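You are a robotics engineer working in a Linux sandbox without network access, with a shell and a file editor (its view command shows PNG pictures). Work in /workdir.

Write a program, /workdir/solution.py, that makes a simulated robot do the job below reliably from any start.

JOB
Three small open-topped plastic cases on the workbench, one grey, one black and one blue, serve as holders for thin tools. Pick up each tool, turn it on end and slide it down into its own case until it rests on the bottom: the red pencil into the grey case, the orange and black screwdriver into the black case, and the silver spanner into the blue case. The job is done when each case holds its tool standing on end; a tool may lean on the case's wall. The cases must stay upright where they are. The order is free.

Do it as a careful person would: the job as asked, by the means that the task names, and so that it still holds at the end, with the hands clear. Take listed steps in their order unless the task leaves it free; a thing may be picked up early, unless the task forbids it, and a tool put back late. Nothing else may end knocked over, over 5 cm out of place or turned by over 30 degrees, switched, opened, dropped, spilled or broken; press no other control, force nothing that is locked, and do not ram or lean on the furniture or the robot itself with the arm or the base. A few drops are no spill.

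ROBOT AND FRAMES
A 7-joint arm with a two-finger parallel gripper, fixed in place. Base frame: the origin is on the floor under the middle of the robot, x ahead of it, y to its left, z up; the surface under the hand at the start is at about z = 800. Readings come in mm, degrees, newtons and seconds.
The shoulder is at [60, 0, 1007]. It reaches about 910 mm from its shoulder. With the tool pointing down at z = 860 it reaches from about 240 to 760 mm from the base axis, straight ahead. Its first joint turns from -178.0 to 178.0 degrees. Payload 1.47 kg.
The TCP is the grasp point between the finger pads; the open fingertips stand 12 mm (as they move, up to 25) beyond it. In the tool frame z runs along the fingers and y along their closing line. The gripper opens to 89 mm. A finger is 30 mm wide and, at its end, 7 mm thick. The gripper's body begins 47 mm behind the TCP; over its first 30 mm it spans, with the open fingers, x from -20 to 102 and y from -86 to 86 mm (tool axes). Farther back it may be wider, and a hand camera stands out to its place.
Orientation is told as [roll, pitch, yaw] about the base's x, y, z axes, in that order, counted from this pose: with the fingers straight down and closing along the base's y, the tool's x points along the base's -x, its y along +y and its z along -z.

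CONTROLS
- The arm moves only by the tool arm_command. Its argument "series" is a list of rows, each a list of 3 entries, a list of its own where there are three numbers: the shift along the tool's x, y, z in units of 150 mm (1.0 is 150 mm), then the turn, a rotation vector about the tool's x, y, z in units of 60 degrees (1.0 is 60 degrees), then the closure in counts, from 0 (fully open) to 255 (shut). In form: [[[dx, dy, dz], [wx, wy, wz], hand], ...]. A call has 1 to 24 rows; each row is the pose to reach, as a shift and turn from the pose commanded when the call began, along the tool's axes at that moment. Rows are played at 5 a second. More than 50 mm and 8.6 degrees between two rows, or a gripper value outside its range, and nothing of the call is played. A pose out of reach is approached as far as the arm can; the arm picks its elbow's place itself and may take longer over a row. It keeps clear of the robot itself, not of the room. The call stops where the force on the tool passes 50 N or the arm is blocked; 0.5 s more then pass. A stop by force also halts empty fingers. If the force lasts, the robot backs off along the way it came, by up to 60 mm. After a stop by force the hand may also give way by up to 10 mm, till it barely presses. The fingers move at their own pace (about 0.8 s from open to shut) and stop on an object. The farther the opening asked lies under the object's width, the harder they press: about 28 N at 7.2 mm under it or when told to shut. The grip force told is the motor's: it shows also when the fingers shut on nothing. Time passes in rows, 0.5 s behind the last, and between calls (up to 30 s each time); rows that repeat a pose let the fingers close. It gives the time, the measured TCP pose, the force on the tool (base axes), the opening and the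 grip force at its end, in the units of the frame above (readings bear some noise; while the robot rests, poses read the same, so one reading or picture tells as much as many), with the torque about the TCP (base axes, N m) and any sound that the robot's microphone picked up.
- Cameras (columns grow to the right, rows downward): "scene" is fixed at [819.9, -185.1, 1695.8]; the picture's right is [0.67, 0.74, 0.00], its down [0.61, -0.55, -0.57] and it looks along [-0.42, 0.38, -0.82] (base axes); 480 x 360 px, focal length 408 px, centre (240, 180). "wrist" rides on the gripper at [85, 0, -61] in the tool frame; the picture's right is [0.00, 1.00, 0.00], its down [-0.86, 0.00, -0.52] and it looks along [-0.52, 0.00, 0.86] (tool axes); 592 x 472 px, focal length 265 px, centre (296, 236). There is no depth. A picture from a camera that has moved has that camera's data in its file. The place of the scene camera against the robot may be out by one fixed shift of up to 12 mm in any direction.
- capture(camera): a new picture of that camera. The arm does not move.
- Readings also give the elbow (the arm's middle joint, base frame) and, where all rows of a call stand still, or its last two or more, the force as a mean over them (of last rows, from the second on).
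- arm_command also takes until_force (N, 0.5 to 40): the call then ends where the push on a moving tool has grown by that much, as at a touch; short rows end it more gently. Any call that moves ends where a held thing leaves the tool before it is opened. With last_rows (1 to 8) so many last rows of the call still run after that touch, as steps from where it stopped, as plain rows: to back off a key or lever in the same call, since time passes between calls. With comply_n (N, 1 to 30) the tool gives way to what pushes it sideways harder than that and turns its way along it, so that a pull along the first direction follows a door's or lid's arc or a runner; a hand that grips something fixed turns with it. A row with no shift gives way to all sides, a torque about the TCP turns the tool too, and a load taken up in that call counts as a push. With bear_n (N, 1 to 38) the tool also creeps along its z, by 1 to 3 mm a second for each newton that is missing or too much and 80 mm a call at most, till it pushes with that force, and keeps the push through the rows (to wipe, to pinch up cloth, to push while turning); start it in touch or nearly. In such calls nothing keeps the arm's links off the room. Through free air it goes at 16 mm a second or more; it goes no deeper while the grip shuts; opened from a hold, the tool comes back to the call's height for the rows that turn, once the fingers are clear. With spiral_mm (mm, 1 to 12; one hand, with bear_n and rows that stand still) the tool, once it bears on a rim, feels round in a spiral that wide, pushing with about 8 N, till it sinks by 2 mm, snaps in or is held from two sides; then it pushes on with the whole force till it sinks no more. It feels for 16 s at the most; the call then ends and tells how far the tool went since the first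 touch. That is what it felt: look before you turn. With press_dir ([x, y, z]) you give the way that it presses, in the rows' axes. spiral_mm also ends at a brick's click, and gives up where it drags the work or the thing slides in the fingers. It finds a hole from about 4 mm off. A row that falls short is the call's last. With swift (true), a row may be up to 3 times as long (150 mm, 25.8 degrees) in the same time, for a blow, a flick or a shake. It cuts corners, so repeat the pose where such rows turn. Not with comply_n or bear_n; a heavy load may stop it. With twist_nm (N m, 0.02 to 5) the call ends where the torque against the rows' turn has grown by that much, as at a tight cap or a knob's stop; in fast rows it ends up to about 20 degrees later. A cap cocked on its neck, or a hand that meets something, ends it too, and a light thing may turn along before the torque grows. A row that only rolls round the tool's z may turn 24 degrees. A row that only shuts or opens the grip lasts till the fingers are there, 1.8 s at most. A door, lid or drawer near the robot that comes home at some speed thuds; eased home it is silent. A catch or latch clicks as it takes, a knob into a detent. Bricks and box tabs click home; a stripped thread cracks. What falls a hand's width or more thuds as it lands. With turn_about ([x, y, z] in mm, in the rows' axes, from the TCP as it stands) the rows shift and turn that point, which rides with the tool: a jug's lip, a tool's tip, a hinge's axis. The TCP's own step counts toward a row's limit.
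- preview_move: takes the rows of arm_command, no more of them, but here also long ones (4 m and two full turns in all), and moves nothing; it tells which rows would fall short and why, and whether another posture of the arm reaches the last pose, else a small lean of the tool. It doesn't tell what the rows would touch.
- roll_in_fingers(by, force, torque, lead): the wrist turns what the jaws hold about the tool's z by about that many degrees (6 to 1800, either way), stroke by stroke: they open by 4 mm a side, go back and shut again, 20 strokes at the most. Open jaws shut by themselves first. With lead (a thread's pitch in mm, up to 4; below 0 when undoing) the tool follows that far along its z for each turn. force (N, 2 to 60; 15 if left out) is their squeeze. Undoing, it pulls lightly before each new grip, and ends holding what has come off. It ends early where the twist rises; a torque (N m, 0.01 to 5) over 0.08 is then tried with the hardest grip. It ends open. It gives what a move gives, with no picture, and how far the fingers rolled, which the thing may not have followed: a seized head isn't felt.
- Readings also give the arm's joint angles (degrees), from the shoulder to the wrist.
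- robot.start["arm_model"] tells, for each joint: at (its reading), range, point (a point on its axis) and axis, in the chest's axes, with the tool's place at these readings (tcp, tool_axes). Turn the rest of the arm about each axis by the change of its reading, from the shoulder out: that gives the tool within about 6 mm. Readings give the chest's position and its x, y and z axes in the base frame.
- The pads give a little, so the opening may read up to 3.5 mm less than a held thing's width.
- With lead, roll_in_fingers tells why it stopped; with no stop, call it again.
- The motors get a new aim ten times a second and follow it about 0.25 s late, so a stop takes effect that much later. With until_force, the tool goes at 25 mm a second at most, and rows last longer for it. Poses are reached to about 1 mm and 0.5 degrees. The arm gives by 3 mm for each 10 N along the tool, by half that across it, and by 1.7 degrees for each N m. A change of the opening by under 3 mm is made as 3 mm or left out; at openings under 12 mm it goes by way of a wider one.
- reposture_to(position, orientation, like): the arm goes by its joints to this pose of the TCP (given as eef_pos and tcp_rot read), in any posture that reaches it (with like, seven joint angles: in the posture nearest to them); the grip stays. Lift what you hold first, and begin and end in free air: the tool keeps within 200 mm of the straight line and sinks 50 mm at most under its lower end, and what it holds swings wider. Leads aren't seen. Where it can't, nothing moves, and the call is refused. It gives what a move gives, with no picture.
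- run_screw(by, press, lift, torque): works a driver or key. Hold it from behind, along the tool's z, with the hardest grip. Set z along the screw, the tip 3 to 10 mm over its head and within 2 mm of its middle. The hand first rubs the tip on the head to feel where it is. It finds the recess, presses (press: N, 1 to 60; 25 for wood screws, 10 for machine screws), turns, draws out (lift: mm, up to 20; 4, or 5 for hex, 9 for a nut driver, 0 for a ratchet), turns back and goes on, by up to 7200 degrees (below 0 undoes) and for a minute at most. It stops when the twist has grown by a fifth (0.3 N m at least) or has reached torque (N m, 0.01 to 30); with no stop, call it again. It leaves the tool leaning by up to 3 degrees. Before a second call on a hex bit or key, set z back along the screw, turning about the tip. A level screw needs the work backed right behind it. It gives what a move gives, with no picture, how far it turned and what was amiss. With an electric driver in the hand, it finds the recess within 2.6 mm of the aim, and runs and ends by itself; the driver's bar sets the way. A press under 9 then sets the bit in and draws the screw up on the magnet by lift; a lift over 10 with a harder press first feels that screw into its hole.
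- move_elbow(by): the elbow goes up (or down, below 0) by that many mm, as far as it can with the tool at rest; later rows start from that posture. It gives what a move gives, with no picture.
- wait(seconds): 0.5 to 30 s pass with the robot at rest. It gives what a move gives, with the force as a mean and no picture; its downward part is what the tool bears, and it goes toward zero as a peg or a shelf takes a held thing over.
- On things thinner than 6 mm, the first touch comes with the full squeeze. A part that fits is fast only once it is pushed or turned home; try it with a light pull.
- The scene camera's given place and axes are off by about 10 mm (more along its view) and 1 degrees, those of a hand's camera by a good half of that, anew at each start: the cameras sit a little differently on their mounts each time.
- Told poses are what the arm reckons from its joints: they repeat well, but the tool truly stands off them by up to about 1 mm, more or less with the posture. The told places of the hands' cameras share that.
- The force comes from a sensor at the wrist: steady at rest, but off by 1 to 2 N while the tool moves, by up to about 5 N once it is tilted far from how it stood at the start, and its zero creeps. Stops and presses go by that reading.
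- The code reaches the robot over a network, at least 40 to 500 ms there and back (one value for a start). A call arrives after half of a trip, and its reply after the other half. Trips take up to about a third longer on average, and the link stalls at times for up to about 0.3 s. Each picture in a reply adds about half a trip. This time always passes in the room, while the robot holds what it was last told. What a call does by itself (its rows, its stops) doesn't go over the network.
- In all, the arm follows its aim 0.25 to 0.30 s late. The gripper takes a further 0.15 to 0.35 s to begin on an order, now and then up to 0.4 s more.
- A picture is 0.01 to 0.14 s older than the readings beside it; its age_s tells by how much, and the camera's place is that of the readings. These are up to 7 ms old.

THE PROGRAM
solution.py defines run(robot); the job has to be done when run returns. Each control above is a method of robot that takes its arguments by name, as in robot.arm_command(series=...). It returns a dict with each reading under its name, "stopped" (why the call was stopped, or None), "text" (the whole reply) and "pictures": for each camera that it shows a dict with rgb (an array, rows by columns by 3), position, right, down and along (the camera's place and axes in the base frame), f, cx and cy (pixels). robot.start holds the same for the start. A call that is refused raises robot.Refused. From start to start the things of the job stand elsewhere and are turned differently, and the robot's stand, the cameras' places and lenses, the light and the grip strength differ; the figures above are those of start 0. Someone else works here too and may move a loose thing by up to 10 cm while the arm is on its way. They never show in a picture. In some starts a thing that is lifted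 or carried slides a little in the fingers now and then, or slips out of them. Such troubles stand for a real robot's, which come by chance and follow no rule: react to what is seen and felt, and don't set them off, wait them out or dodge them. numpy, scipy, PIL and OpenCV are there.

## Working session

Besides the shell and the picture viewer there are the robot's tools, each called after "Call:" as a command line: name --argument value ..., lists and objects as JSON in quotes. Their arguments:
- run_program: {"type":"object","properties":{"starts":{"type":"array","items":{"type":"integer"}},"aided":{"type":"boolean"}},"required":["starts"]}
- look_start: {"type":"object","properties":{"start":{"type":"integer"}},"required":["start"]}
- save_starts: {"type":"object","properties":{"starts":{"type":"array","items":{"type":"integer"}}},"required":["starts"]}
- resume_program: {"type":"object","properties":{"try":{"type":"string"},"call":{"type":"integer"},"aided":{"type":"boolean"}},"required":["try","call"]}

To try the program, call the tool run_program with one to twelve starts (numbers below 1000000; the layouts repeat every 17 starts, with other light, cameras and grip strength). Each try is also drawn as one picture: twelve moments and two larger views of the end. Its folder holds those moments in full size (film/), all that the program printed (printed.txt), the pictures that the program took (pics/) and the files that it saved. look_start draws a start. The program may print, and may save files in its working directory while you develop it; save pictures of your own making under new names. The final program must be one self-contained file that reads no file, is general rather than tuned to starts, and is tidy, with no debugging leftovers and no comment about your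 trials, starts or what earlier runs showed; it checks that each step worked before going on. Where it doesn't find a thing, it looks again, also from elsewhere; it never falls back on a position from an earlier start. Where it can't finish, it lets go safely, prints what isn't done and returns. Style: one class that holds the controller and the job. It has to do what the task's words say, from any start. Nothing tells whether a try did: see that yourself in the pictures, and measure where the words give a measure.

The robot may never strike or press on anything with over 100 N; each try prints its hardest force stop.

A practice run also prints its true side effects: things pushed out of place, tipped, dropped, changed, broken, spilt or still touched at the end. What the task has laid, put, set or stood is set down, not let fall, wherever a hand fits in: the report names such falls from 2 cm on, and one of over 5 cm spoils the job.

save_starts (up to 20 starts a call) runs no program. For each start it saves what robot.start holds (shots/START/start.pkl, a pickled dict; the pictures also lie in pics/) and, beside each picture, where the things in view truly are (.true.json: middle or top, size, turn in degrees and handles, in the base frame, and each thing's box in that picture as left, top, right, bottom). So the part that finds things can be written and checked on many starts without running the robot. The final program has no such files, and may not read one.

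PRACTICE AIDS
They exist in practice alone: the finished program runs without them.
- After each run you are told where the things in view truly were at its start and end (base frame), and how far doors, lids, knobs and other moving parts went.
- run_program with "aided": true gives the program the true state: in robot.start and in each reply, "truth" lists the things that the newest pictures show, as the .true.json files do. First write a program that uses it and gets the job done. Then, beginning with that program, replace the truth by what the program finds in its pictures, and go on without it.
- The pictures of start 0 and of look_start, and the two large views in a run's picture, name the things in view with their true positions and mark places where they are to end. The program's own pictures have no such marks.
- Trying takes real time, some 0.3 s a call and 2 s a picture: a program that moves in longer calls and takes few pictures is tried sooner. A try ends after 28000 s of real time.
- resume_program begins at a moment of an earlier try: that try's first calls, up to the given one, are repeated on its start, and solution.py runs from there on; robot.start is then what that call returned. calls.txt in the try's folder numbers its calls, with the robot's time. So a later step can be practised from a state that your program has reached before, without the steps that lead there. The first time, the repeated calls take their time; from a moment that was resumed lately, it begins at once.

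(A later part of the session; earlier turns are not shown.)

```bash
cd /workdir/dev; cat p0_head.py p1a_cam.py p1b_find.py
```

```text
"""Stand the pencil, the screwdriver and the spanner on end in their cases.

Each tool is taken from above near one end, the hand is turned level so that the tool hangs
upright, and the tool is lowered into its case until it touches the bottom. Things are found
with the wrist camera, which is first calibrated on the grain of the bench.
Units are mm, degrees and newtons; places are in the robot's base frame.
"""
import contextlib
import functools
import itertools
import warnings

import cv2
import numpy as np
from scipy import ndimage, optimize, spatial
from scipy.spatial.transform import Rotation

UP = np.array([0.0, 0.0, 1.0])
HAND_DOWN = np.diag([-1.0, 1.0, -1.0])
BENCH = 800.0
FULL_OPENING = 88.8
FINGER_REACH = 25.0
FINGER_WIDTH = 30.0

# Outer size of each case: across, along, height.
CASES = {"grey": (44, 75, 131), "black": (71, 75, 106), "blue": (47, 75, 111)}
CASE_WALL = 3.0
CASE_FLOOR = 4.0

# Places along a tool are counted from its middle towards its head (point or open jaw).
# On the bench its axis is axis_z high at the middle and dips towards the head.
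# Heft is the cost of having to carry it past a filled case.
# A grip has: its place, the end that goes down (+1 is the head), the width between the fingers,
# the section of what goes into the case (half the flat part, corner radius) and a cost.
# Holds (place, width) serve only to shift a tool that lies too awkwardly for its grips.
# Seen and outline are the least scores on the bench: of colours and edges together, and of edges alone.
# Patterns are bands of colour seen from above: from, to, half widths at both ends, strength.
# Paint is a tell-tale colour, with bands that show it or must not: from, to, height, weight.
TOOLS = {
    "pencil": dict(
        case="grey", length=173, width=8, height=8, axis_z=4, dip=0, balance=0, heft=0,
        seen=0.85, outline=0.24,
        holds=[(-70, 7.5), (-35, 7.5), (0, 7.5), (35, 7.5), (68, 7.5)],
        grips=[dict(at=62, down=-1, width=7.5, section=(0, 4), cost=0),
               dict(at=-62, down=1, width=7.5, section=(0, 4), cost=0)],
        pattern=dict(red=[(-86, -76, 3.5, 3.5, 0.4), (-62, 73, 3.8, 3.8, 1)],
                     shiny=[(-76, -62, 3, 3, 0.8)]),
        paint=("red", [(-58, 0, 3, 0.075), (0, 70, 3, 0.075), (-125, -90, 0, -0.15), (88, 125, 0, -0.15)])),
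    "screwdriver": dict(
        case="black", length=204, width=34, height=31, axis_z=13.5, dip=2, balance=-40, heft=7,
        seen=1.28, outline=0.4,
        holds=[(-78, 33), (-52, 33), (22, 6), (48, 6), (74, 6)],
        grips=[dict(at=at, down=-1, width=6, section=(0, 18), cost=(at - 30) / 7) for at in (30, 41, 52)],
        pattern=dict(orange=[(-104, -88, 10, 16, 0.7), (-25, 0, 12, 13, 0.7)],
                     neutral=[(-88, -48, 16, 16, 1), (-48, -25, 16, 12, 1), (0, 101, 3, 3, 0.9)]),
        paint=("warm", [(-17, -5, 12, 0.3), (-62, -31, 15, -0.3)])),
    "spanner": dict(
        case="blue", length=174, width=30, height=9, axis_z=4, dip=0, balance=10, heft=1,
        seen=1.15, outline=0.36,
        holds=[(-76, 21), (-46, 13), (-20, 13.3), (10, 15), (40, 18), (73, 29)],
        grips=[dict(at=40, down=-1, width=18, section=(8, 4.5), cost=1.5),
               dict(at=-46, down=1, width=13, section=(12, 3.5), cost=0)],
        pattern=dict(neutral=[(-88, -82, 4, 10, 1), (-82, -72, 10.5, 10.5, 1), (-72, -66, 10, 6.5, 1),
                              (-66, 20, 5.5, 6, 1), (20, 60, 6, 7.5, 1), (60, 70, 7.5, 14.5, 1),
                              (70, 84, 14.5, 12, 1), (-83, -71, 6, 6, 0.3), (69, 87, 6.5, 6.5, 0.1)],
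                     orange=[], red=[]),
        paint=("neutral", [(-60, 60, 2, 0.05)])),
}

# Spheres (x, y, z, radius) in the tool frame that cover the gripper, its camera and the wrist.
HAND_SPHERES = np.array(
    [(0, y, -55, 23) for y in (-30, 0, 30)] + [(0, y, -92, 32) for y in (-25, 25)]
    + [(0, 0, -128, 44), (0, 0, -170, 47), (0, 0, -215, 49), (0, 0, -260, 51)]
    + [(-38, 0, -100, 30), (86, 0, -66, 24), (55, 0, -100, 15)], float)
MAST = np.array([-90.0, 170.0])

SPARE_OPENING = 22.0
HOVER = 70.0
LIFT = 110.0
ABOVE_RIM = 40.0
LEAN = 7.0
RETREAT = 70.0
ATTEMPTS = 6
ROUNDS = 2
BLOCKED = 1000.0

# Least scores at which a thing counts as seen.
HINT = 0.45
CASE_SEEN = 0.55
PATTERN_SEEN = 0.62
SEAT_SEEN = 0.42
LENGTH_SEEN = 3.0

# Stations of the hand for looking over the bench: angle from the way to the cases, distance
# from the shoulder, height, turn of the camera's side from outward, and tilt of the fingers.
SWEEPS = ([(0, 400, 340, 110, 0), (-27, 460, 350, 0, 37), (-3, 500, 310, 0, 44), (21, 460, 350, 0, 37)],
          [(48, 450, 300, -30, 25), (14, 520, 300, 0, 25), (-20, 520, 300, 0, 25), (-54, 450, 300, 30, 25)])

MAP_ORIGIN = np.array([-500.0, -1100.0])
MAP_CELL = 5.0
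MAP_SHAPE = (440, 340)


# ---------------------------------------------------------------- geometry

def heading(angle):
    """Level unit vector(s) at this angle from the x axis."""
    a = np.radians(angle)
    return np.stack([np.cos(a), np.sin(a), np.zeros_like(a)], -1)


def bearing(vector):
    return np.degrees(np.arctan2(vector[1], vector[0]))


def wrap(angle, period=360.0):
    return (angle + period / 2) % period - period / 2


def turn(vector):
    """Rotation matrix of a rotation vector in degrees."""
    return Rotation.from_rotvec(vector, degrees=True).as_matrix()


def hand_frame(azimuth, tilt):
    """Tool axes with the camera's side towards azimuth and the fingers raised that way by tilt."""
    c, s = np.cos(np.radians(tilt)), np.sin(np.radians(tilt))
    x, z = heading(azimuth) * c + UP * s, heading(azimuth) * s - UP * c
    return np.column_stack([x, np.cross(z, x), z])


def footprint(place, size):
    """Corners of a rectangle of this size at place = (x, y, yaw)."""
    u, v = heading(place[2])[:2] * size[0] / 2, heading(place[2] + 90)[:2] * size[1] / 2
    return np.asarray(place[:2]) + np.array([u + v, v - u, -u - v, u - v])


def box_distance(points, place, size, top):
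    """Distance of points from an upright box whose top is at this height."""
    offset = points[..., :2] - np.asarray(place[:2])
    gaps = np.stack([np.abs(offset @ heading(place[2])[:2]) - size[0] / 2,
                     np.abs(offset @ heading(place[2] + 90)[:2]) - size[1] / 2,
                     points[..., 2] - top], -1)
    return np.linalg.norm(np.maximum(gaps, 0), axis=-1) + np.minimum(gaps.max(-1), 0)


def outline_distance(points, corners):
    """Level distance of points from a convex outline; below zero inside of it."""
    sides = np.roll(corners, -1, 0) - corners
    offsets = points[..., None, :2] - corners
    return ((sides[:, 1] * offsets[..., 0] - sides[:, 0] * offsets[..., 1]) / np.linalg.norm(sides, axis=1)).max(-1)


def tool_axis(name, places):
    """Points along the axis of a tool that lies at each place."""
    along = np.linspace(-0.5, 0.5, 11)[:, None] * TOOLS[name]["length"]
    return (places * [1, 1, 0] + UP * BENCH)[..., None, :] + along * heading(places[..., 2:])


def finger_tip(opening):
    """How far the fingertips stand beyond the TCP at this opening."""
    return FINGER_REACH - 55 + np.sqrt(55 ** 2 - (opening / 2 - 9) ** 2)


def finger_spheres(opening):
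    """Spheres in the tool frame that cover the fingers and their links at this opening."""
    half, tip = opening / 2, finger_tip(opening)
    one_side = [(x, half + y, tip - back, r) for x in (-9, 9)
                for y, back, r in ((4, 7, 7), (6, 22, 9), (12, 40, 12))]
    one_side += [(0, half + 22, tip - 56, 17), (0, 42 + 0.6 * half, -45, 18)]
    return np.array([(x, side * y, z, r) for x, y, z, r in one_side for side in (-1, 1)])


def shortfall(value, wanted):
    """Cost of a value that lies under the wanted one: 0 at or above it, 1 at zero."""
    return (np.maximum(wanted - value, 0) / wanted) ** 2


# ---------------------------------------------------------------- pictures
# A view is a dict with rgb, the camera's place and axes (columns: right, down, along), its
# focal length and centre, and a mask of the pixels that the hand does not cover.

def make_view(picture):
    return dict(rgb=np.asarray(picture["rgb"]), place=np.array(picture["position"], float),
                axes=np.column_stack([picture["right"], picture["down"], picture["along"]]),
                focal=picture["f"], centre=np.array([picture["cx"], picture["cy"]]) - 0.5,
                open=np.ones(np.shape(picture["rgb"])[:2], np.uint8))


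def remounted(view, error):
    """The view with its camera shifted and turned on its mount by error (own axes)."""
    return dict(view, place=view["place"] + view["axes"] @ error[:3], axes=view["axes"] @ turn(error[3:]))


def project(view, points):
    """Pixels and depths of points; what lies behind the camera lands far outside the picture."""
    local = (points - view["place"]) @ view["axes"]
    depth = np.maximum(local[..., 2], 1e-3)
    return np.clip(view["centre"] + view["focal"] * local[..., :2] / depth[..., None], -9000, 9000), depth


def back_project(view, pixels, height):
    """Points at this height that show at the pixels."""
    rays = (np.asarray(pixels) - view["centre"]) / view["focal"]
    rays = np.concatenate([rays, np.ones_like(rays[..., :1])], -1) @ view["axes"].T
    return view["place"] + rays * (height - view["place"][2]) / np.minimum(rays[..., 2:], -1e-3)


def sample(image, pixels):
    """Values of an image at a two-dimensional array of pixels; zero outside of it."""
    return cv2.remap(image, np.float32(pixels), None, cv2.INTER_LINEAR)


def grid(origin, cell, shape, height):
    x, y = np.meshgrid(origin[0] + cell * np.arange(shape[1]), origin[1] + cell * np.arange(shape[0]))
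    return np.stack([x, y, np.full(x.shape, height)], -1)


def top_view(view, points, reach=950):
    """The picture laid out on a level grid of points, and where that shows something."""
    pixels, _ = project(view, points)
    seen = sample(view["open"] * 255, pixels) == 255
    return sample(view["rgb"], pixels), seen & (np.linalg.norm(points - view["place"], axis=-1) < reach)


def grain_features(view):
    """Distinct spots of the bench: their pixels, their places and their descriptors."""
    cell = max(view["place"][2] - BENCH, 250) / view["focal"]
    origin = back_project(view, view["centre"], BENCH)[:2] - 320 * cell
    image, seen = top_view(view, grid(origin, cell, (640, 640), BENCH), reach=2.2 * cell * view["focal"])
    grey = np.log(cv2.cvtColor(image, cv2.COLOR_RGB2GRAY) + np.float32(10))
    grey = np.uint8(np.clip(128 + 500 * (grey - cv2.GaussianBlur(grey, (0, 0), 10)), 0, 255))
    keys, descriptors = cv2.SIFT_create(2500, contrastThreshold=0.01).detectAndCompute(
        grey, cv2.erode(np.uint8(seen), np.ones((13, 13), np.uint8)))
    places = np.array([[*(origin + cell * (np.array(k.pt) - 0.25)), BENCH] for k in keys]).reshape(-1, 3)
    return project(view, places)[0], places, descriptors


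def match_features(first, second, gate):
    """Pixels of the spots that two views share, among those that lie within gate of each other."""
    if min(len(first[1]), len(second[1])) < 2:
        return np.zeros((0, 2)), np.zeros((0, 2))
    near = np.uint8(spatial.distance.cdist(first[1], second[1]) < gate)
    pairs = [(m[0].queryIdx, m[0].trainIdx) for m in cv2.BFMatcher().knnMatch(first[2], second[2], 2, mask=near)
             if len(m) == 2 and m[0].distance < 0.75 * m[1].distance]
    pairs = np.array(pairs, int).reshape(-1, 2)
    return first[0][pairs[:, 0]], second[0][pairs[:, 1]]


def calibrate(views):
    """Mounting error of the camera that makes the views agree, and how many spots then do."""
    features = [grain_features(view) for view in views]
    matches = [(i, j, *match_features(features[i], features[j], 70))
               for i, j in itertools.combinations(range(len(views)), 2)]

    def mismatch(guess):
        moved = [remounted(view, guess) for view in views]
        return np.vstack([project(moved[j], back_project(moved[i], a, BENCH))[0] - b
                          for i, j, a, b in matches])

    def residuals(guess):
        return np.concatenate([mismatch(guess).ravel(), guess / [8, 8, 8, 1, 1, 1]])

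    guess = np.zeros(6)
    for scale in (8, 2, 0.6):
        guess = optimize.least_squares(residuals, guess, loss="cauchy", f_scale=scale).x
    return guess, int((np.linalg.norm(mismatch(guess), axis=1) < 1.5).sum())


def hide_hand(view):
    """Mark the pixels that the gripper covers in a view of the wrist camera."""
    position, frame, opening = view["hand"]
    view["open"] = np.ones_like(view["open"])
    half = opening / 2
    tip = finger_tip(opening) + 1
    blocks = [((-17, 17), (side * (half - 1), side * (half + 9)), (tip - 45, tip)) for side in (-1, 1)]
    blocks += [((-17, 17), (side * (half + 3), side * (half + 16)), (tip - 50, tip - 12)) for side in (-1, 1)]
    blocks += [((-17, 17), (side * (half + 3), side * (half + 32)), (-55, tip - 38)) for side in (-1, 1)]
    blocks += [((-17, 17), (side * (half + 10), side * (half + 52)), (-55, -36)) for side in (-1, 1)]
    blocks.append(((-20, 20), (-56, 56), (-55, -45)))
    for block in blocks:
        pixels, _ = project(view, position + np.array(list(itertools.product(*block))) @ frame.T)
        cv2.fillConvexPoly(view["open"], cv2.convexHull(np.int32(np.round(pixels))), 0)


def ramp(value, low, high):
    return np.clip((value - low) / (high - low), 0, 1)


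def colour_maps(view):
    """How much each pixel looks like each colour, judged against the wood of the bench."""
    smooth = cv2.GaussianBlur(np.float32(view["rgb"]), (0, 0), 0.6)
    logs = np.log(smooth + 8)
    red, yellow, light = logs[..., 0] - logs[..., 1], logs[..., 1] - logs[..., 2], logs.mean(-1)
    wood = (np.abs(red - 0.37) < 0.15) & (np.abs(yellow - 0.42) < 0.25) & (view["open"] > 0)
    wood_red, wood_yellow = (float(np.median(np.append(c[wood], 0.37))) for c in (red, yellow))
    weight = np.float32(wood) + 1e-3
    light -= cv2.blur(light * weight, (121, 121)) / cv2.blur(weight, (121, 121))
    coolness = wood_red + wood_yellow - red - yellow
    blue = ramp(coolness, 1.15, 1.5)
    neutral = ramp(coolness, 0.14, 0.46) * (1 - blue)
    dark = ramp(light, -0.5, -1.1)
    return dict(blue=blue, neutral=neutral, black=neutral * dark, grey=neutral * (1 - dark),
                shiny=neutral * ramp(light, -0.3, 0.2), warm=ramp(smooth[..., 0] - smooth[..., 2], 25, 55),
                red=ramp(red - wood_red - yellow + wood_yellow, 0.1, 0.6) * ramp(red, 0.1, 0.3),
                orange=ramp(red - wood_red, 0.08, 0.3) * ramp(yellow - wood_yellow, -0.15, 0))


def edge_field(view, blur):
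    """Strength and direction of the edges in a picture, as vectors at twice the gradient's angle."""
    logs = np.log(np.float32(view["rgb"]) + 15)
    logs = cv2.GaussianBlur(2.5 * logs - 1.5 * logs.mean(-1, keepdims=True), (0, 0), blur)
    down, right = np.gradient(logs * np.float32(blur), axis=(0, 1))
    energy = cv2.GaussianBlur((right ** 2 + down ** 2).sum(-1), (0, 0), 1.5 * blur) + 0.08 ** 2
    field = np.dstack([(right ** 2 - down ** 2).sum(-1), 2 * (right * down).sum(-1)])
    return field * (view["open"] / energy)[..., None].astype(np.float32)


def studied(view):
    """The view with its maps of colours, brightness and edges (blurred and sharp)."""
    return dict(view, colours=colour_maps(view), light=np.log(np.float32(view["rgb"]).mean(-1) + 12),
                edges=[edge_field(view, blur) for blur in (2.0, 1.0)])


def edge_match(field, pixels, steps):
    """How well edges run through the pixels along the steps."""
    value, (x, y) = sample(field, pixels), np.moveaxis(steps, -1, 0)
    return (value[..., 0] * (y * y - x * x) - value[..., 1] * 2 * x * y) / (x * x + y * y + 1e-9)


def lattice(*spans):
    """All combinations of values from -reach to reach, for spans of (reach, step)."""
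    values = [step * np.arange(-round(reach / step), round(reach / step) + 1) for reach, step in spans]
    return np.stack(np.meshgrid(*values, indexing="ij"), -1).reshape(-1, len(spans))


def best_first(fits):
    """Pairs of a place and its score, ordered by the score."""
    return sorted(fits, key=lambda fit: -fit[1])


def climb(score, guess, steps, rounds=6):
    """The best place near the guess by a search in ever smaller steps, and its score."""
    moves = lattice(*[(step, step) for step in steps])
    for _ in range(rounds):
        scores = score(guess + moves)
        move = moves[np.argmax(scores)]
        guess, moves = guess + move, moves * (0.8 if move.any() else 0.5)
    return guess, scores.max()


# ---------------------------------------------------------------- finding the cases

def case_spots(name, views, centre, radius, count):
    """Spots at which the views show an upright patch of the case's colour, best first."""
    height, cell = CASES[name][2], 8
    spots = grid(np.subtract(centre, radius), cell, (int(2 * radius / cell) + 1,) * 2, BENCH)
    inside = [(a, b, height) for a in (-14, 14) for b in (-14, 14)] + [(0, 0, height * 0.7), (0, 0, height * 0.4)]
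    outside = [(a, b, height) for a, b in ((0, -58), (0, 58), (41, -41), (41, 41), (58, 0))] + [(-58, 0, 0)]
    total, seen = 0, 1
    for view in views:
        away = heading(bearing(np.moveaxis(spots - view["place"], -1, 0)))
        across = np.cross(UP, away)
        values = [sample(view["colours"][name], project(view, spots + a * away + b * across + c * UP)[0])
                  for a, b, c in inside + outside]
        visible = sample(view["open"], project(view, spots + UP * height)[0])
        total = total + visible * (np.mean(values[:len(inside)], 0) - np.mean(values[len(inside):], 0))
        seen = seen + visible
    score = total / seen
    peaks = score * (score == ndimage.maximum_filter(score, 7))
    order = np.argsort(-peaks, axis=None)[:count]
    return spots.reshape(-1, 3)[order[peaks.ravel()[order] > 0.4 * peaks.max()], :2]


def rim_points(name, places, inset):
    """Points along the four sides of a case's rim, this far in from its outside, for each place."""
    a, b, height = np.multiply(CASES[name], [0.5, 0.5, 1]) - [inset, inset, 0]
    run, flat = np.linspace(-0.8, 0.8, 5), np.ones(5)
    x, y = a * np.r_[flat, -run, -flat, run], b * np.r_[run, flat, -run, -flat]
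    middles = np.column_stack([places[:, :2], np.full(len(places), BENCH + height)])[:, None]
    return middles + x[:, None] * heading(places[:, 2:]) + y[:, None] * heading(places[:, 2:] + 90)


def case_score(name, views, places):
    """How well a light rim round an inside of the case's colour shows at each place."""
    rings = np.concatenate([rim_points(name, places, inset) for inset in (1.5, 7, -4)], 1)
    total, seen = 0, 0.3
    for view in views:
        rim, inside, outside = np.split(project(view, rings)[0], 3, 1)
        steps = np.gradient(rim.reshape(-1, 4, 5, 2), axis=2).reshape(rim.shape)
        light, colour = view["light"], view["colours"][name]
        ridge = np.tanh(4 * (sample(light, rim) - sample(light, inside)))
        contrast = sample(colour, inside) - 0.5 * sample(colour, outside)
        edges = edge_match(view["edges"][0], rim, steps)
        visible = sample(view["open"], inside) * sample(view["open"], outside)
        total = total + ((0.4 * ridge + 0.5 * contrast + 0.2 * edges) * visible).mean(1)
        seen = seen + visible.mean()
    return total / seen


def fit_case(name, views, spot):
    """Best place of a case near a spot, and its score."""
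    places = [*spot, 0] + lattice((24, 4), (24, 4), (90, 7.5))
    scores = case_score(name, views, places)
    return best_first(climb(lambda p: case_score(name, views, p), places[i], (2, 2, 4), 7)
                      for i in np.argsort(-scores)[:5])[0]


def find_case(name, views, centre, radius):
    """Likely places of a case within the radius of a centre, with scores, best first."""
    return best_first(fit_case(name, views, spot) for spot in (centre, *case_spots(name, views, centre, radius, 4)))


def change_in_case(name, views, places):
    """Area (square mm) in which the opening of a case differs between two views from the same side."""
    def opening(view, place, margin):
        half = np.array(CASES[name][:2]) // 2 + margin
        yaw = places[0][2] + wrap(place[2] - places[0][2], 90)
        points = grid(-half, 1, 2 * half[::-1] + 1, BENCH + CASES[name][2]) @ turn(yaw * UP).T
        logs = cv2.GaussianBlur(np.log(np.float32(view["rgb"]) + 30), (0, 0), 0.8)
        return sample(logs, project(view, points + place * [1, 1, 0])[0])

    old, new = map(opening, views, places, (2, 10))
    column, row = cv2.minMaxLoc(cv2.matchTemplate(new, old, cv2.TM_CCOEFF_NORMED))[3]
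    new = new[row:row + old.shape[0], column:column + old.shape[1]]
    new = new - np.median(new - old, (0, 1))
    nearby = np.ones((5, 5), np.uint8)
    change = np.maximum(new - cv2.dilate(old, nearby), cv2.erode(old, nearby) - new).max(-1)
    return int((change[5:-5, 5:-5] > 0.12).sum())
```

```bash
cd /workdir/dev; cat p1c_tools.py
```

```text
# ---------------------------------------------------------------- finding the tools

def tool_pattern(name, cell):
    """The tool's colours as seen from above, with a margin of bench round it."""
    tool, fine = TOOLS[name], cell / 3
    half = np.ceil(np.array([tool["width"] / 2 + 10, tool["length"] / 2 + 12]) / cell).astype(int)
    side, along = np.meshgrid(*(fine * np.arange(-3 * h - 1, 3 * h + 2) for h in half), indexing="ij")
    layers = np.zeros((*side.shape, len(tool["pattern"])), np.float32)
    for layer, bands in enumerate(tool["pattern"].values()):
        for start, end, first, last, value in bands:
            layers[(along >= start) & (along <= end)
                   & (np.abs(side) <= np.interp(along, (start, end), (first, last))), layer] = value
    layers = cv2.GaussianBlur(layers, (0, 0), 2.0)[1::3, 1::3]
    return layers - layers.mean((0, 1))


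def laid_out(views, colours, points):
    """Colour maps of several views on a level grid of points; nearer and steeper views count more."""
    total, weights = 0, 1e-9
    for view in views:
        pixels, _ = project(view, points)
        offset = view["place"] - points
        weight = sample(view["bench"], pixels) * (offset[..., 2] * 300 / (offset ** 2).sum(-1)) ** 2
        total = total + np.dstack([sample(view["colours"][c], pixels) for c in colours]) * weight[..., None]
        weights = weights + weight[..., None]
    return np.float32(total / weights)


def match_tool(name, views, centre, radius, cell, yaws):
    """For each yaw, the place within the radius of a centre at which the tool's pattern fits best."""
    pattern = tool_pattern(name, cell)
    window, count = pattern.shape[:2], int(radius / cell)
    half = count + window[1] // 2 + window[0] // 2
    points = grid(np.subtract(centre, half * cell), cell, (2 * half + 1,) * 2, BENCH + TOOLS[name]["axis_z"])
    image = laid_out(views, TOOLS[name]["pattern"], points)
    image = cv2.morphologyEx(image, cv2.MORPH_TOPHAT, np.ones((int(40 / cell) | 1,) * 2))
    offsets = cell * np.arange(-count, count + 1)
    near = np.hypot(offsets, offsets[:, None]) <= radius
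    rows, columns = (2 * count + side for side in window)
    fits = []
    for yaw in yaws:
        axes = heading(np.array([yaw, yaw + 90.0]))[:, :2].T
        mapping = np.column_stack([axes, half - axes @ [columns // 2, rows // 2]])
        turned = cv2.warpAffine(image, mapping, (columns, rows), flags=cv2.INTER_LINEAR | cv2.WARP_INVERSE_MAP)
        spread = cv2.blur(turned ** 2, window[::-1]) - cv2.blur(turned, window[::-1]) ** 2
        spread = spread[window[0] // 2:-(window[0] // 2), window[1] // 2:-(window[1] // 2)].sum(-1)
        wanted = (pattern ** 2).sum(-1).mean()
        scores = cv2.matchTemplate(turned, pattern, cv2.TM_CCORR) * near
        scores /= np.prod(window) * np.sqrt(wanted * (spread + 0.08 * wanted))
        row, column = np.unravel_index(np.argmax(scores), scores.shape)
        fits.append((np.array([*(centre + axes @ offsets[[column, row]]), yaw]), scores[row, column]))
    return best_first(fits)


def find_tool(name, views, cases, centre, radius):
    """Likely places of a tool on the bench within the radius of a centre, with scores, best first."""
    for view in views:
        hide_cases(view, cases)
    rough, fits = match_tool(name, views, np.asarray(centre), radius, 3, np.arange(0, 360, 5)), []
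    for _ in range(4):
        place = rough[0][0]
        fits.append(match_tool(name, views, place[:2], 12, 1, place[2] + np.arange(-4, 4.1, 0.8))[0])
        rough = [fit for fit in rough if abs(wrap(fit[0][2] - place[2])) > 25]
    return best_first(fits)


def hide_cases(view, cases):
    """Mark the pixels in which the bench is hidden by the hand or by a case."""
    view["bench"] = view["open"].copy()
    for name, place in cases.items():
        corners = [(*corner, BENCH + z) for corner in footprint(place, np.add(CASES[name][:2], 4))
                   for z in (0, CASES[name][2])]
        pixels, depths = project(view, np.array(corners))
        if depths.min() > 10:
            cv2.fillConvexPoly(view["bench"], cv2.convexHull(np.int32(np.round(pixels))), 0)


# ---------------------------------------------------------------- outlines of the tools

def tool_outline(name, eye):
    """Short pieces of the tool's edges as seen from the eye, and their weights.

    Coordinates are the tool's own: along it, across it, and up from its axis.
    """
    def sides(*stations, up=0):
        along, radius = np.array(stations, float).T
        run = np.linspace(along[0], along[-1], 10)
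        return [np.column_stack([run, sign * np.interp(run, along, radius), np.full(10, up)]) for sign in (-1, 1)]

    def arc(centre, radius, towards, reach):
        angles = np.radians(np.linspace(-reach, reach, 9))[:, None]
        return [centre + radius * (np.cos(angles) * towards + np.sin(angles) * [0, 1, 0])]

    def band(along, radius, reach=45):
        return arc([along, 0, 0], radius, UP, reach)

    def cap(along, radius, sign):
        square = np.cross([0, sign, 0], eye - [along, 0, 0])
        return arc([along, 0, 0], radius, square / np.linalg.norm(square), 70)

    def flat(along, radius, up, sign, reach=80):
        return arc([along, 0, up], radius, np.array([sign, 0, 0]), reach)

    if name == "pencil":
        parts = [(1, sides((-76, 3.6), (73, 3.7))), (1, cap(-83, 3.4, -1)), (0.7, band(-76, 3.4)),
                 (0.7, band(-62, 3.4)), (0.7, band(73, 3.4)), (0.7, sides((74, 3.4), (86, 0.9))),
                 (0.5, cap(86, 1, 1))]
    elif name == "screwdriver":
        parts = [(1, sides((-84, 16), (-50, 16), (-25, 12))), (1, sides((2, 3), (96, 3))),
                 (1, cap(-87, 16, -1)), (1, band(-84, 15.5)), (1, band(-24, 12, 30)), (0.5, cap(-11, 12.5, 1)),
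                 (0.7, band(87, 3)), (0.7, cap(99, 2.3, 1))]
    else:
        parts = [(1, sides((-64, 6.3), (-50, 5.5), (20, 6), (45, 6.6), (58, 8), up=0)),
                 (1, flat(-76.5, 10.5, 3, -1)), (0.5, flat(-76.5, 10.5, 3, 1)),
                 (0.7, flat(-76.5, 7, 3, -1)), (0.7, flat(-76.5, 7, 3, 1)),
                 (1, flat(73, 14.5, 1, -1)), (1, sides((73, 14.5), (78, 13.6), (82, 11.4), (85, 8), up=1)),
                 (1, flat(74.5, 7, 1, -1)), (0.5, sides((73, 6.8), (83, 6.8), up=1))]
    pieces = [(np.stack([curve[:-1], curve[1:]], 1), weight / len(curves))
              for weight, curves in parts for curve in curves]
    weights = np.concatenate([np.full(len(piece), weight / len(piece)) for piece, weight in pieces])
    return np.concatenate([piece for piece, _ in pieces]), weights / weights.sum()


def outline_score(view, level, outline, middles, frames):
    """How well a tool's outline shows for each of its poses."""
    pieces, weights = outline
    points = middles[:, None] + pieces.reshape(-1, 3) @ frames.transpose(0, 2, 1)
    pixels, _ = project(view, points)
    first, second = pixels[:, ::2], pixels[:, 1::2]
    return edge_match(view["edges"][level], (first + second) / 2, second - first) @ weights


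def best_pose(score, candidates, steps):
    """Refine the best of the candidates, first on blurred edges and then on sharp ones."""
    scores = np.concatenate([score(part, 0) for part in np.array_split(candidates, len(candidates) // 4000 + 1)])
    starts = []
    while len(starts) < 18:
        starts.append(candidates[np.argmax(scores)])
        scores[(np.abs(candidates - starts[-1]) < 3 * np.array(steps)).all(1)] = -9
    return best_first(climb(lambda poses: score(poses, 1), start, steps, 8) for start in starts)[0]


def trace_tool(name, view, place):
    """Place near the given one at which the outline of a tool on the bench shows best, and how well."""
    tool = TOOLS[name]

    def poses(places):
        middles = np.column_stack([places[:, :2], np.full(len(places), BENCH + tool["axis_z"])])
        return middles, turn(places[:, 2:] * UP) @ turn([0, tool["dip"], 0])

    middle, frame = (a[0] for a in poses(place[None]))
    outline = tool_outline(name, (view["place"] - middle) @ frame)
    moves = lattice((12, 2), (9, 1.5), (6, 1.5)) @ turn(place[2] * UP).T
    return best_pose(lambda places, level: outline_score(view, level, outline, *poses(places)),
                     place + moves, (1.2, 1.2, 0.8))


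# ---------------------------------------------------------------- a tool in the hand
# Its seat is (along, out, droop): how far it sits towards its upper end from the grip's place,
# its distance beyond the TCP, and the angle by which its foot has swung away from the palm.

def ways_to_grip(name):
    """The tool's grips, with the fingers straight down or tilted a little along the tool."""
    return [dict(grip, tilt=tilt, skew=0, cost=grip["cost"] + abs(tilt) - tilt / 5)
            for grip in TOOLS[name]["grips"] for tilt in (0, -8, 8, -15, 15)]


def ways_to_hold(name):
    """The tool's holds, with the hand either way round, tilted along the tool or turned askew to it."""
    return [dict(at=at, width=width, down=down, tilt=tilt, skew=skew,
                 cost=abs(at - TOOLS[name]["balance"]) / 30 + (tilt / 14) ** 2 + abs(skew) / 3)
            for (at, width), down, tilt, skew in itertools.product(
                TOOLS[name]["holds"], (-1, 1), (0, -15, 15, -30, 30, -42, 42), (0, -25, 25, -45, 45))
            if abs(skew) < 30 or width < 20]


def pad_end(droop):
    """How far beyond the TCP a tool that droops by this angle still meets a corner of the pads."""
    return FINGER_REACH + FINGER_WIDTH / 2 * np.abs(np.tan(np.radians(droop)))


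def first_seat(name, grip):
    """Seat of a tool that has just been taken from the bench."""
    tool = TOOLS[name]
    height = tool["axis_z"] - grip["at"] * np.sin(np.radians(tool["dip"]))
    out = pad_end(grip["tilt"]) + (1 - height) / np.cos(np.radians(grip["tilt"]))
    return np.array([0, out, tool["dip"] * grip["down"] - grip["tilt"]])


def held_poses(grip, seats):
    """Middle and own axes of a tool in the hand's frame for each seat."""
    along, out, droop = seats.T
    axes = np.column_stack([np.cos(np.radians(droop)), 0 * droop, -np.sin(np.radians(droop))])
    middles = out[:, None] * [0, 0, 1] + axes * (along + grip["at"] * grip["down"])[:, None]
    heads, ups = -grip["down"] * axes, np.cross([0, 1, 0], axes)
    return middles, np.stack([heads, np.cross(ups, heads), ups], -1)


def held_ends(name, grip, seat):
    """Foot and upper end of a held tool in the hand's frame."""
    middle, frame = (a[0] for a in held_poses(grip, seat[None]))
    half = frame[:, 0] * grip["down"] * TOOLS[name]["length"] / 2
    return middle + half, middle - half


def paint_score(name, view, middles, frames):
    """How well the tool's tell-tale colour shows where it should, and only there, for each pose."""
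    colour, bands = TOOLS[name]["paint"]
    marks = np.array([(along, 0, up) for start, end, up, _ in bands for along in np.linspace(start, end, 4)])
    pixels, _ = project(view, middles[:, None] + marks @ frames.transpose(0, 2, 1))
    return sample(view["colours"][colour], pixels) @ np.repeat([band[3] / 4 for band in bands], 4)


def trace_held(name, grip, view, expected, droops):
    """Seat at which a held tool shows best in a view in the hand's frame, and how well.

    A small sideways shift and turn are fitted too, to take up what is left of the camera's error.
    """
    middle, frame = (a[0] for a in held_poses(grip, expected[None]))
    outline = tool_outline(name, (view["place"] - middle) @ frame)

    def score(fits, level):
        middles, frames = held_poses(grip, fits[:, :3])
        askew = turn(fits[:, 4:] * UP)
        poses = (askew @ middles[..., None])[..., 0] + fits[:, 3:4] * [0, 1, 0], askew @ frames
        change = np.abs(fits - [*expected, 0, 0])
        change[:, 1] = np.maximum(change[:, 1] - 0.3 * change[:, 2], 0)
        overhang = np.maximum(fits[:, 1] - pad_end(fits[:, 2]), 0)
        return (outline_score(view, level, outline, *poses) + paint_score(name, view, *poses)
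                - change @ [0.002, 0.025, 0.002, 0.005, 0.01] - 0.03 * overhang)

    fits = lattice((26, 2), (9, 3), (np.ptp(droops) / 2, 1.2), (3, 1.5), (0, 1))
    fit, best = best_pose(score, fits + [*expected[:2], np.mean(droops), 0, 0], (0.8, 1, 0.7, 0.5, 0.4))
    return fit[:3], best
```

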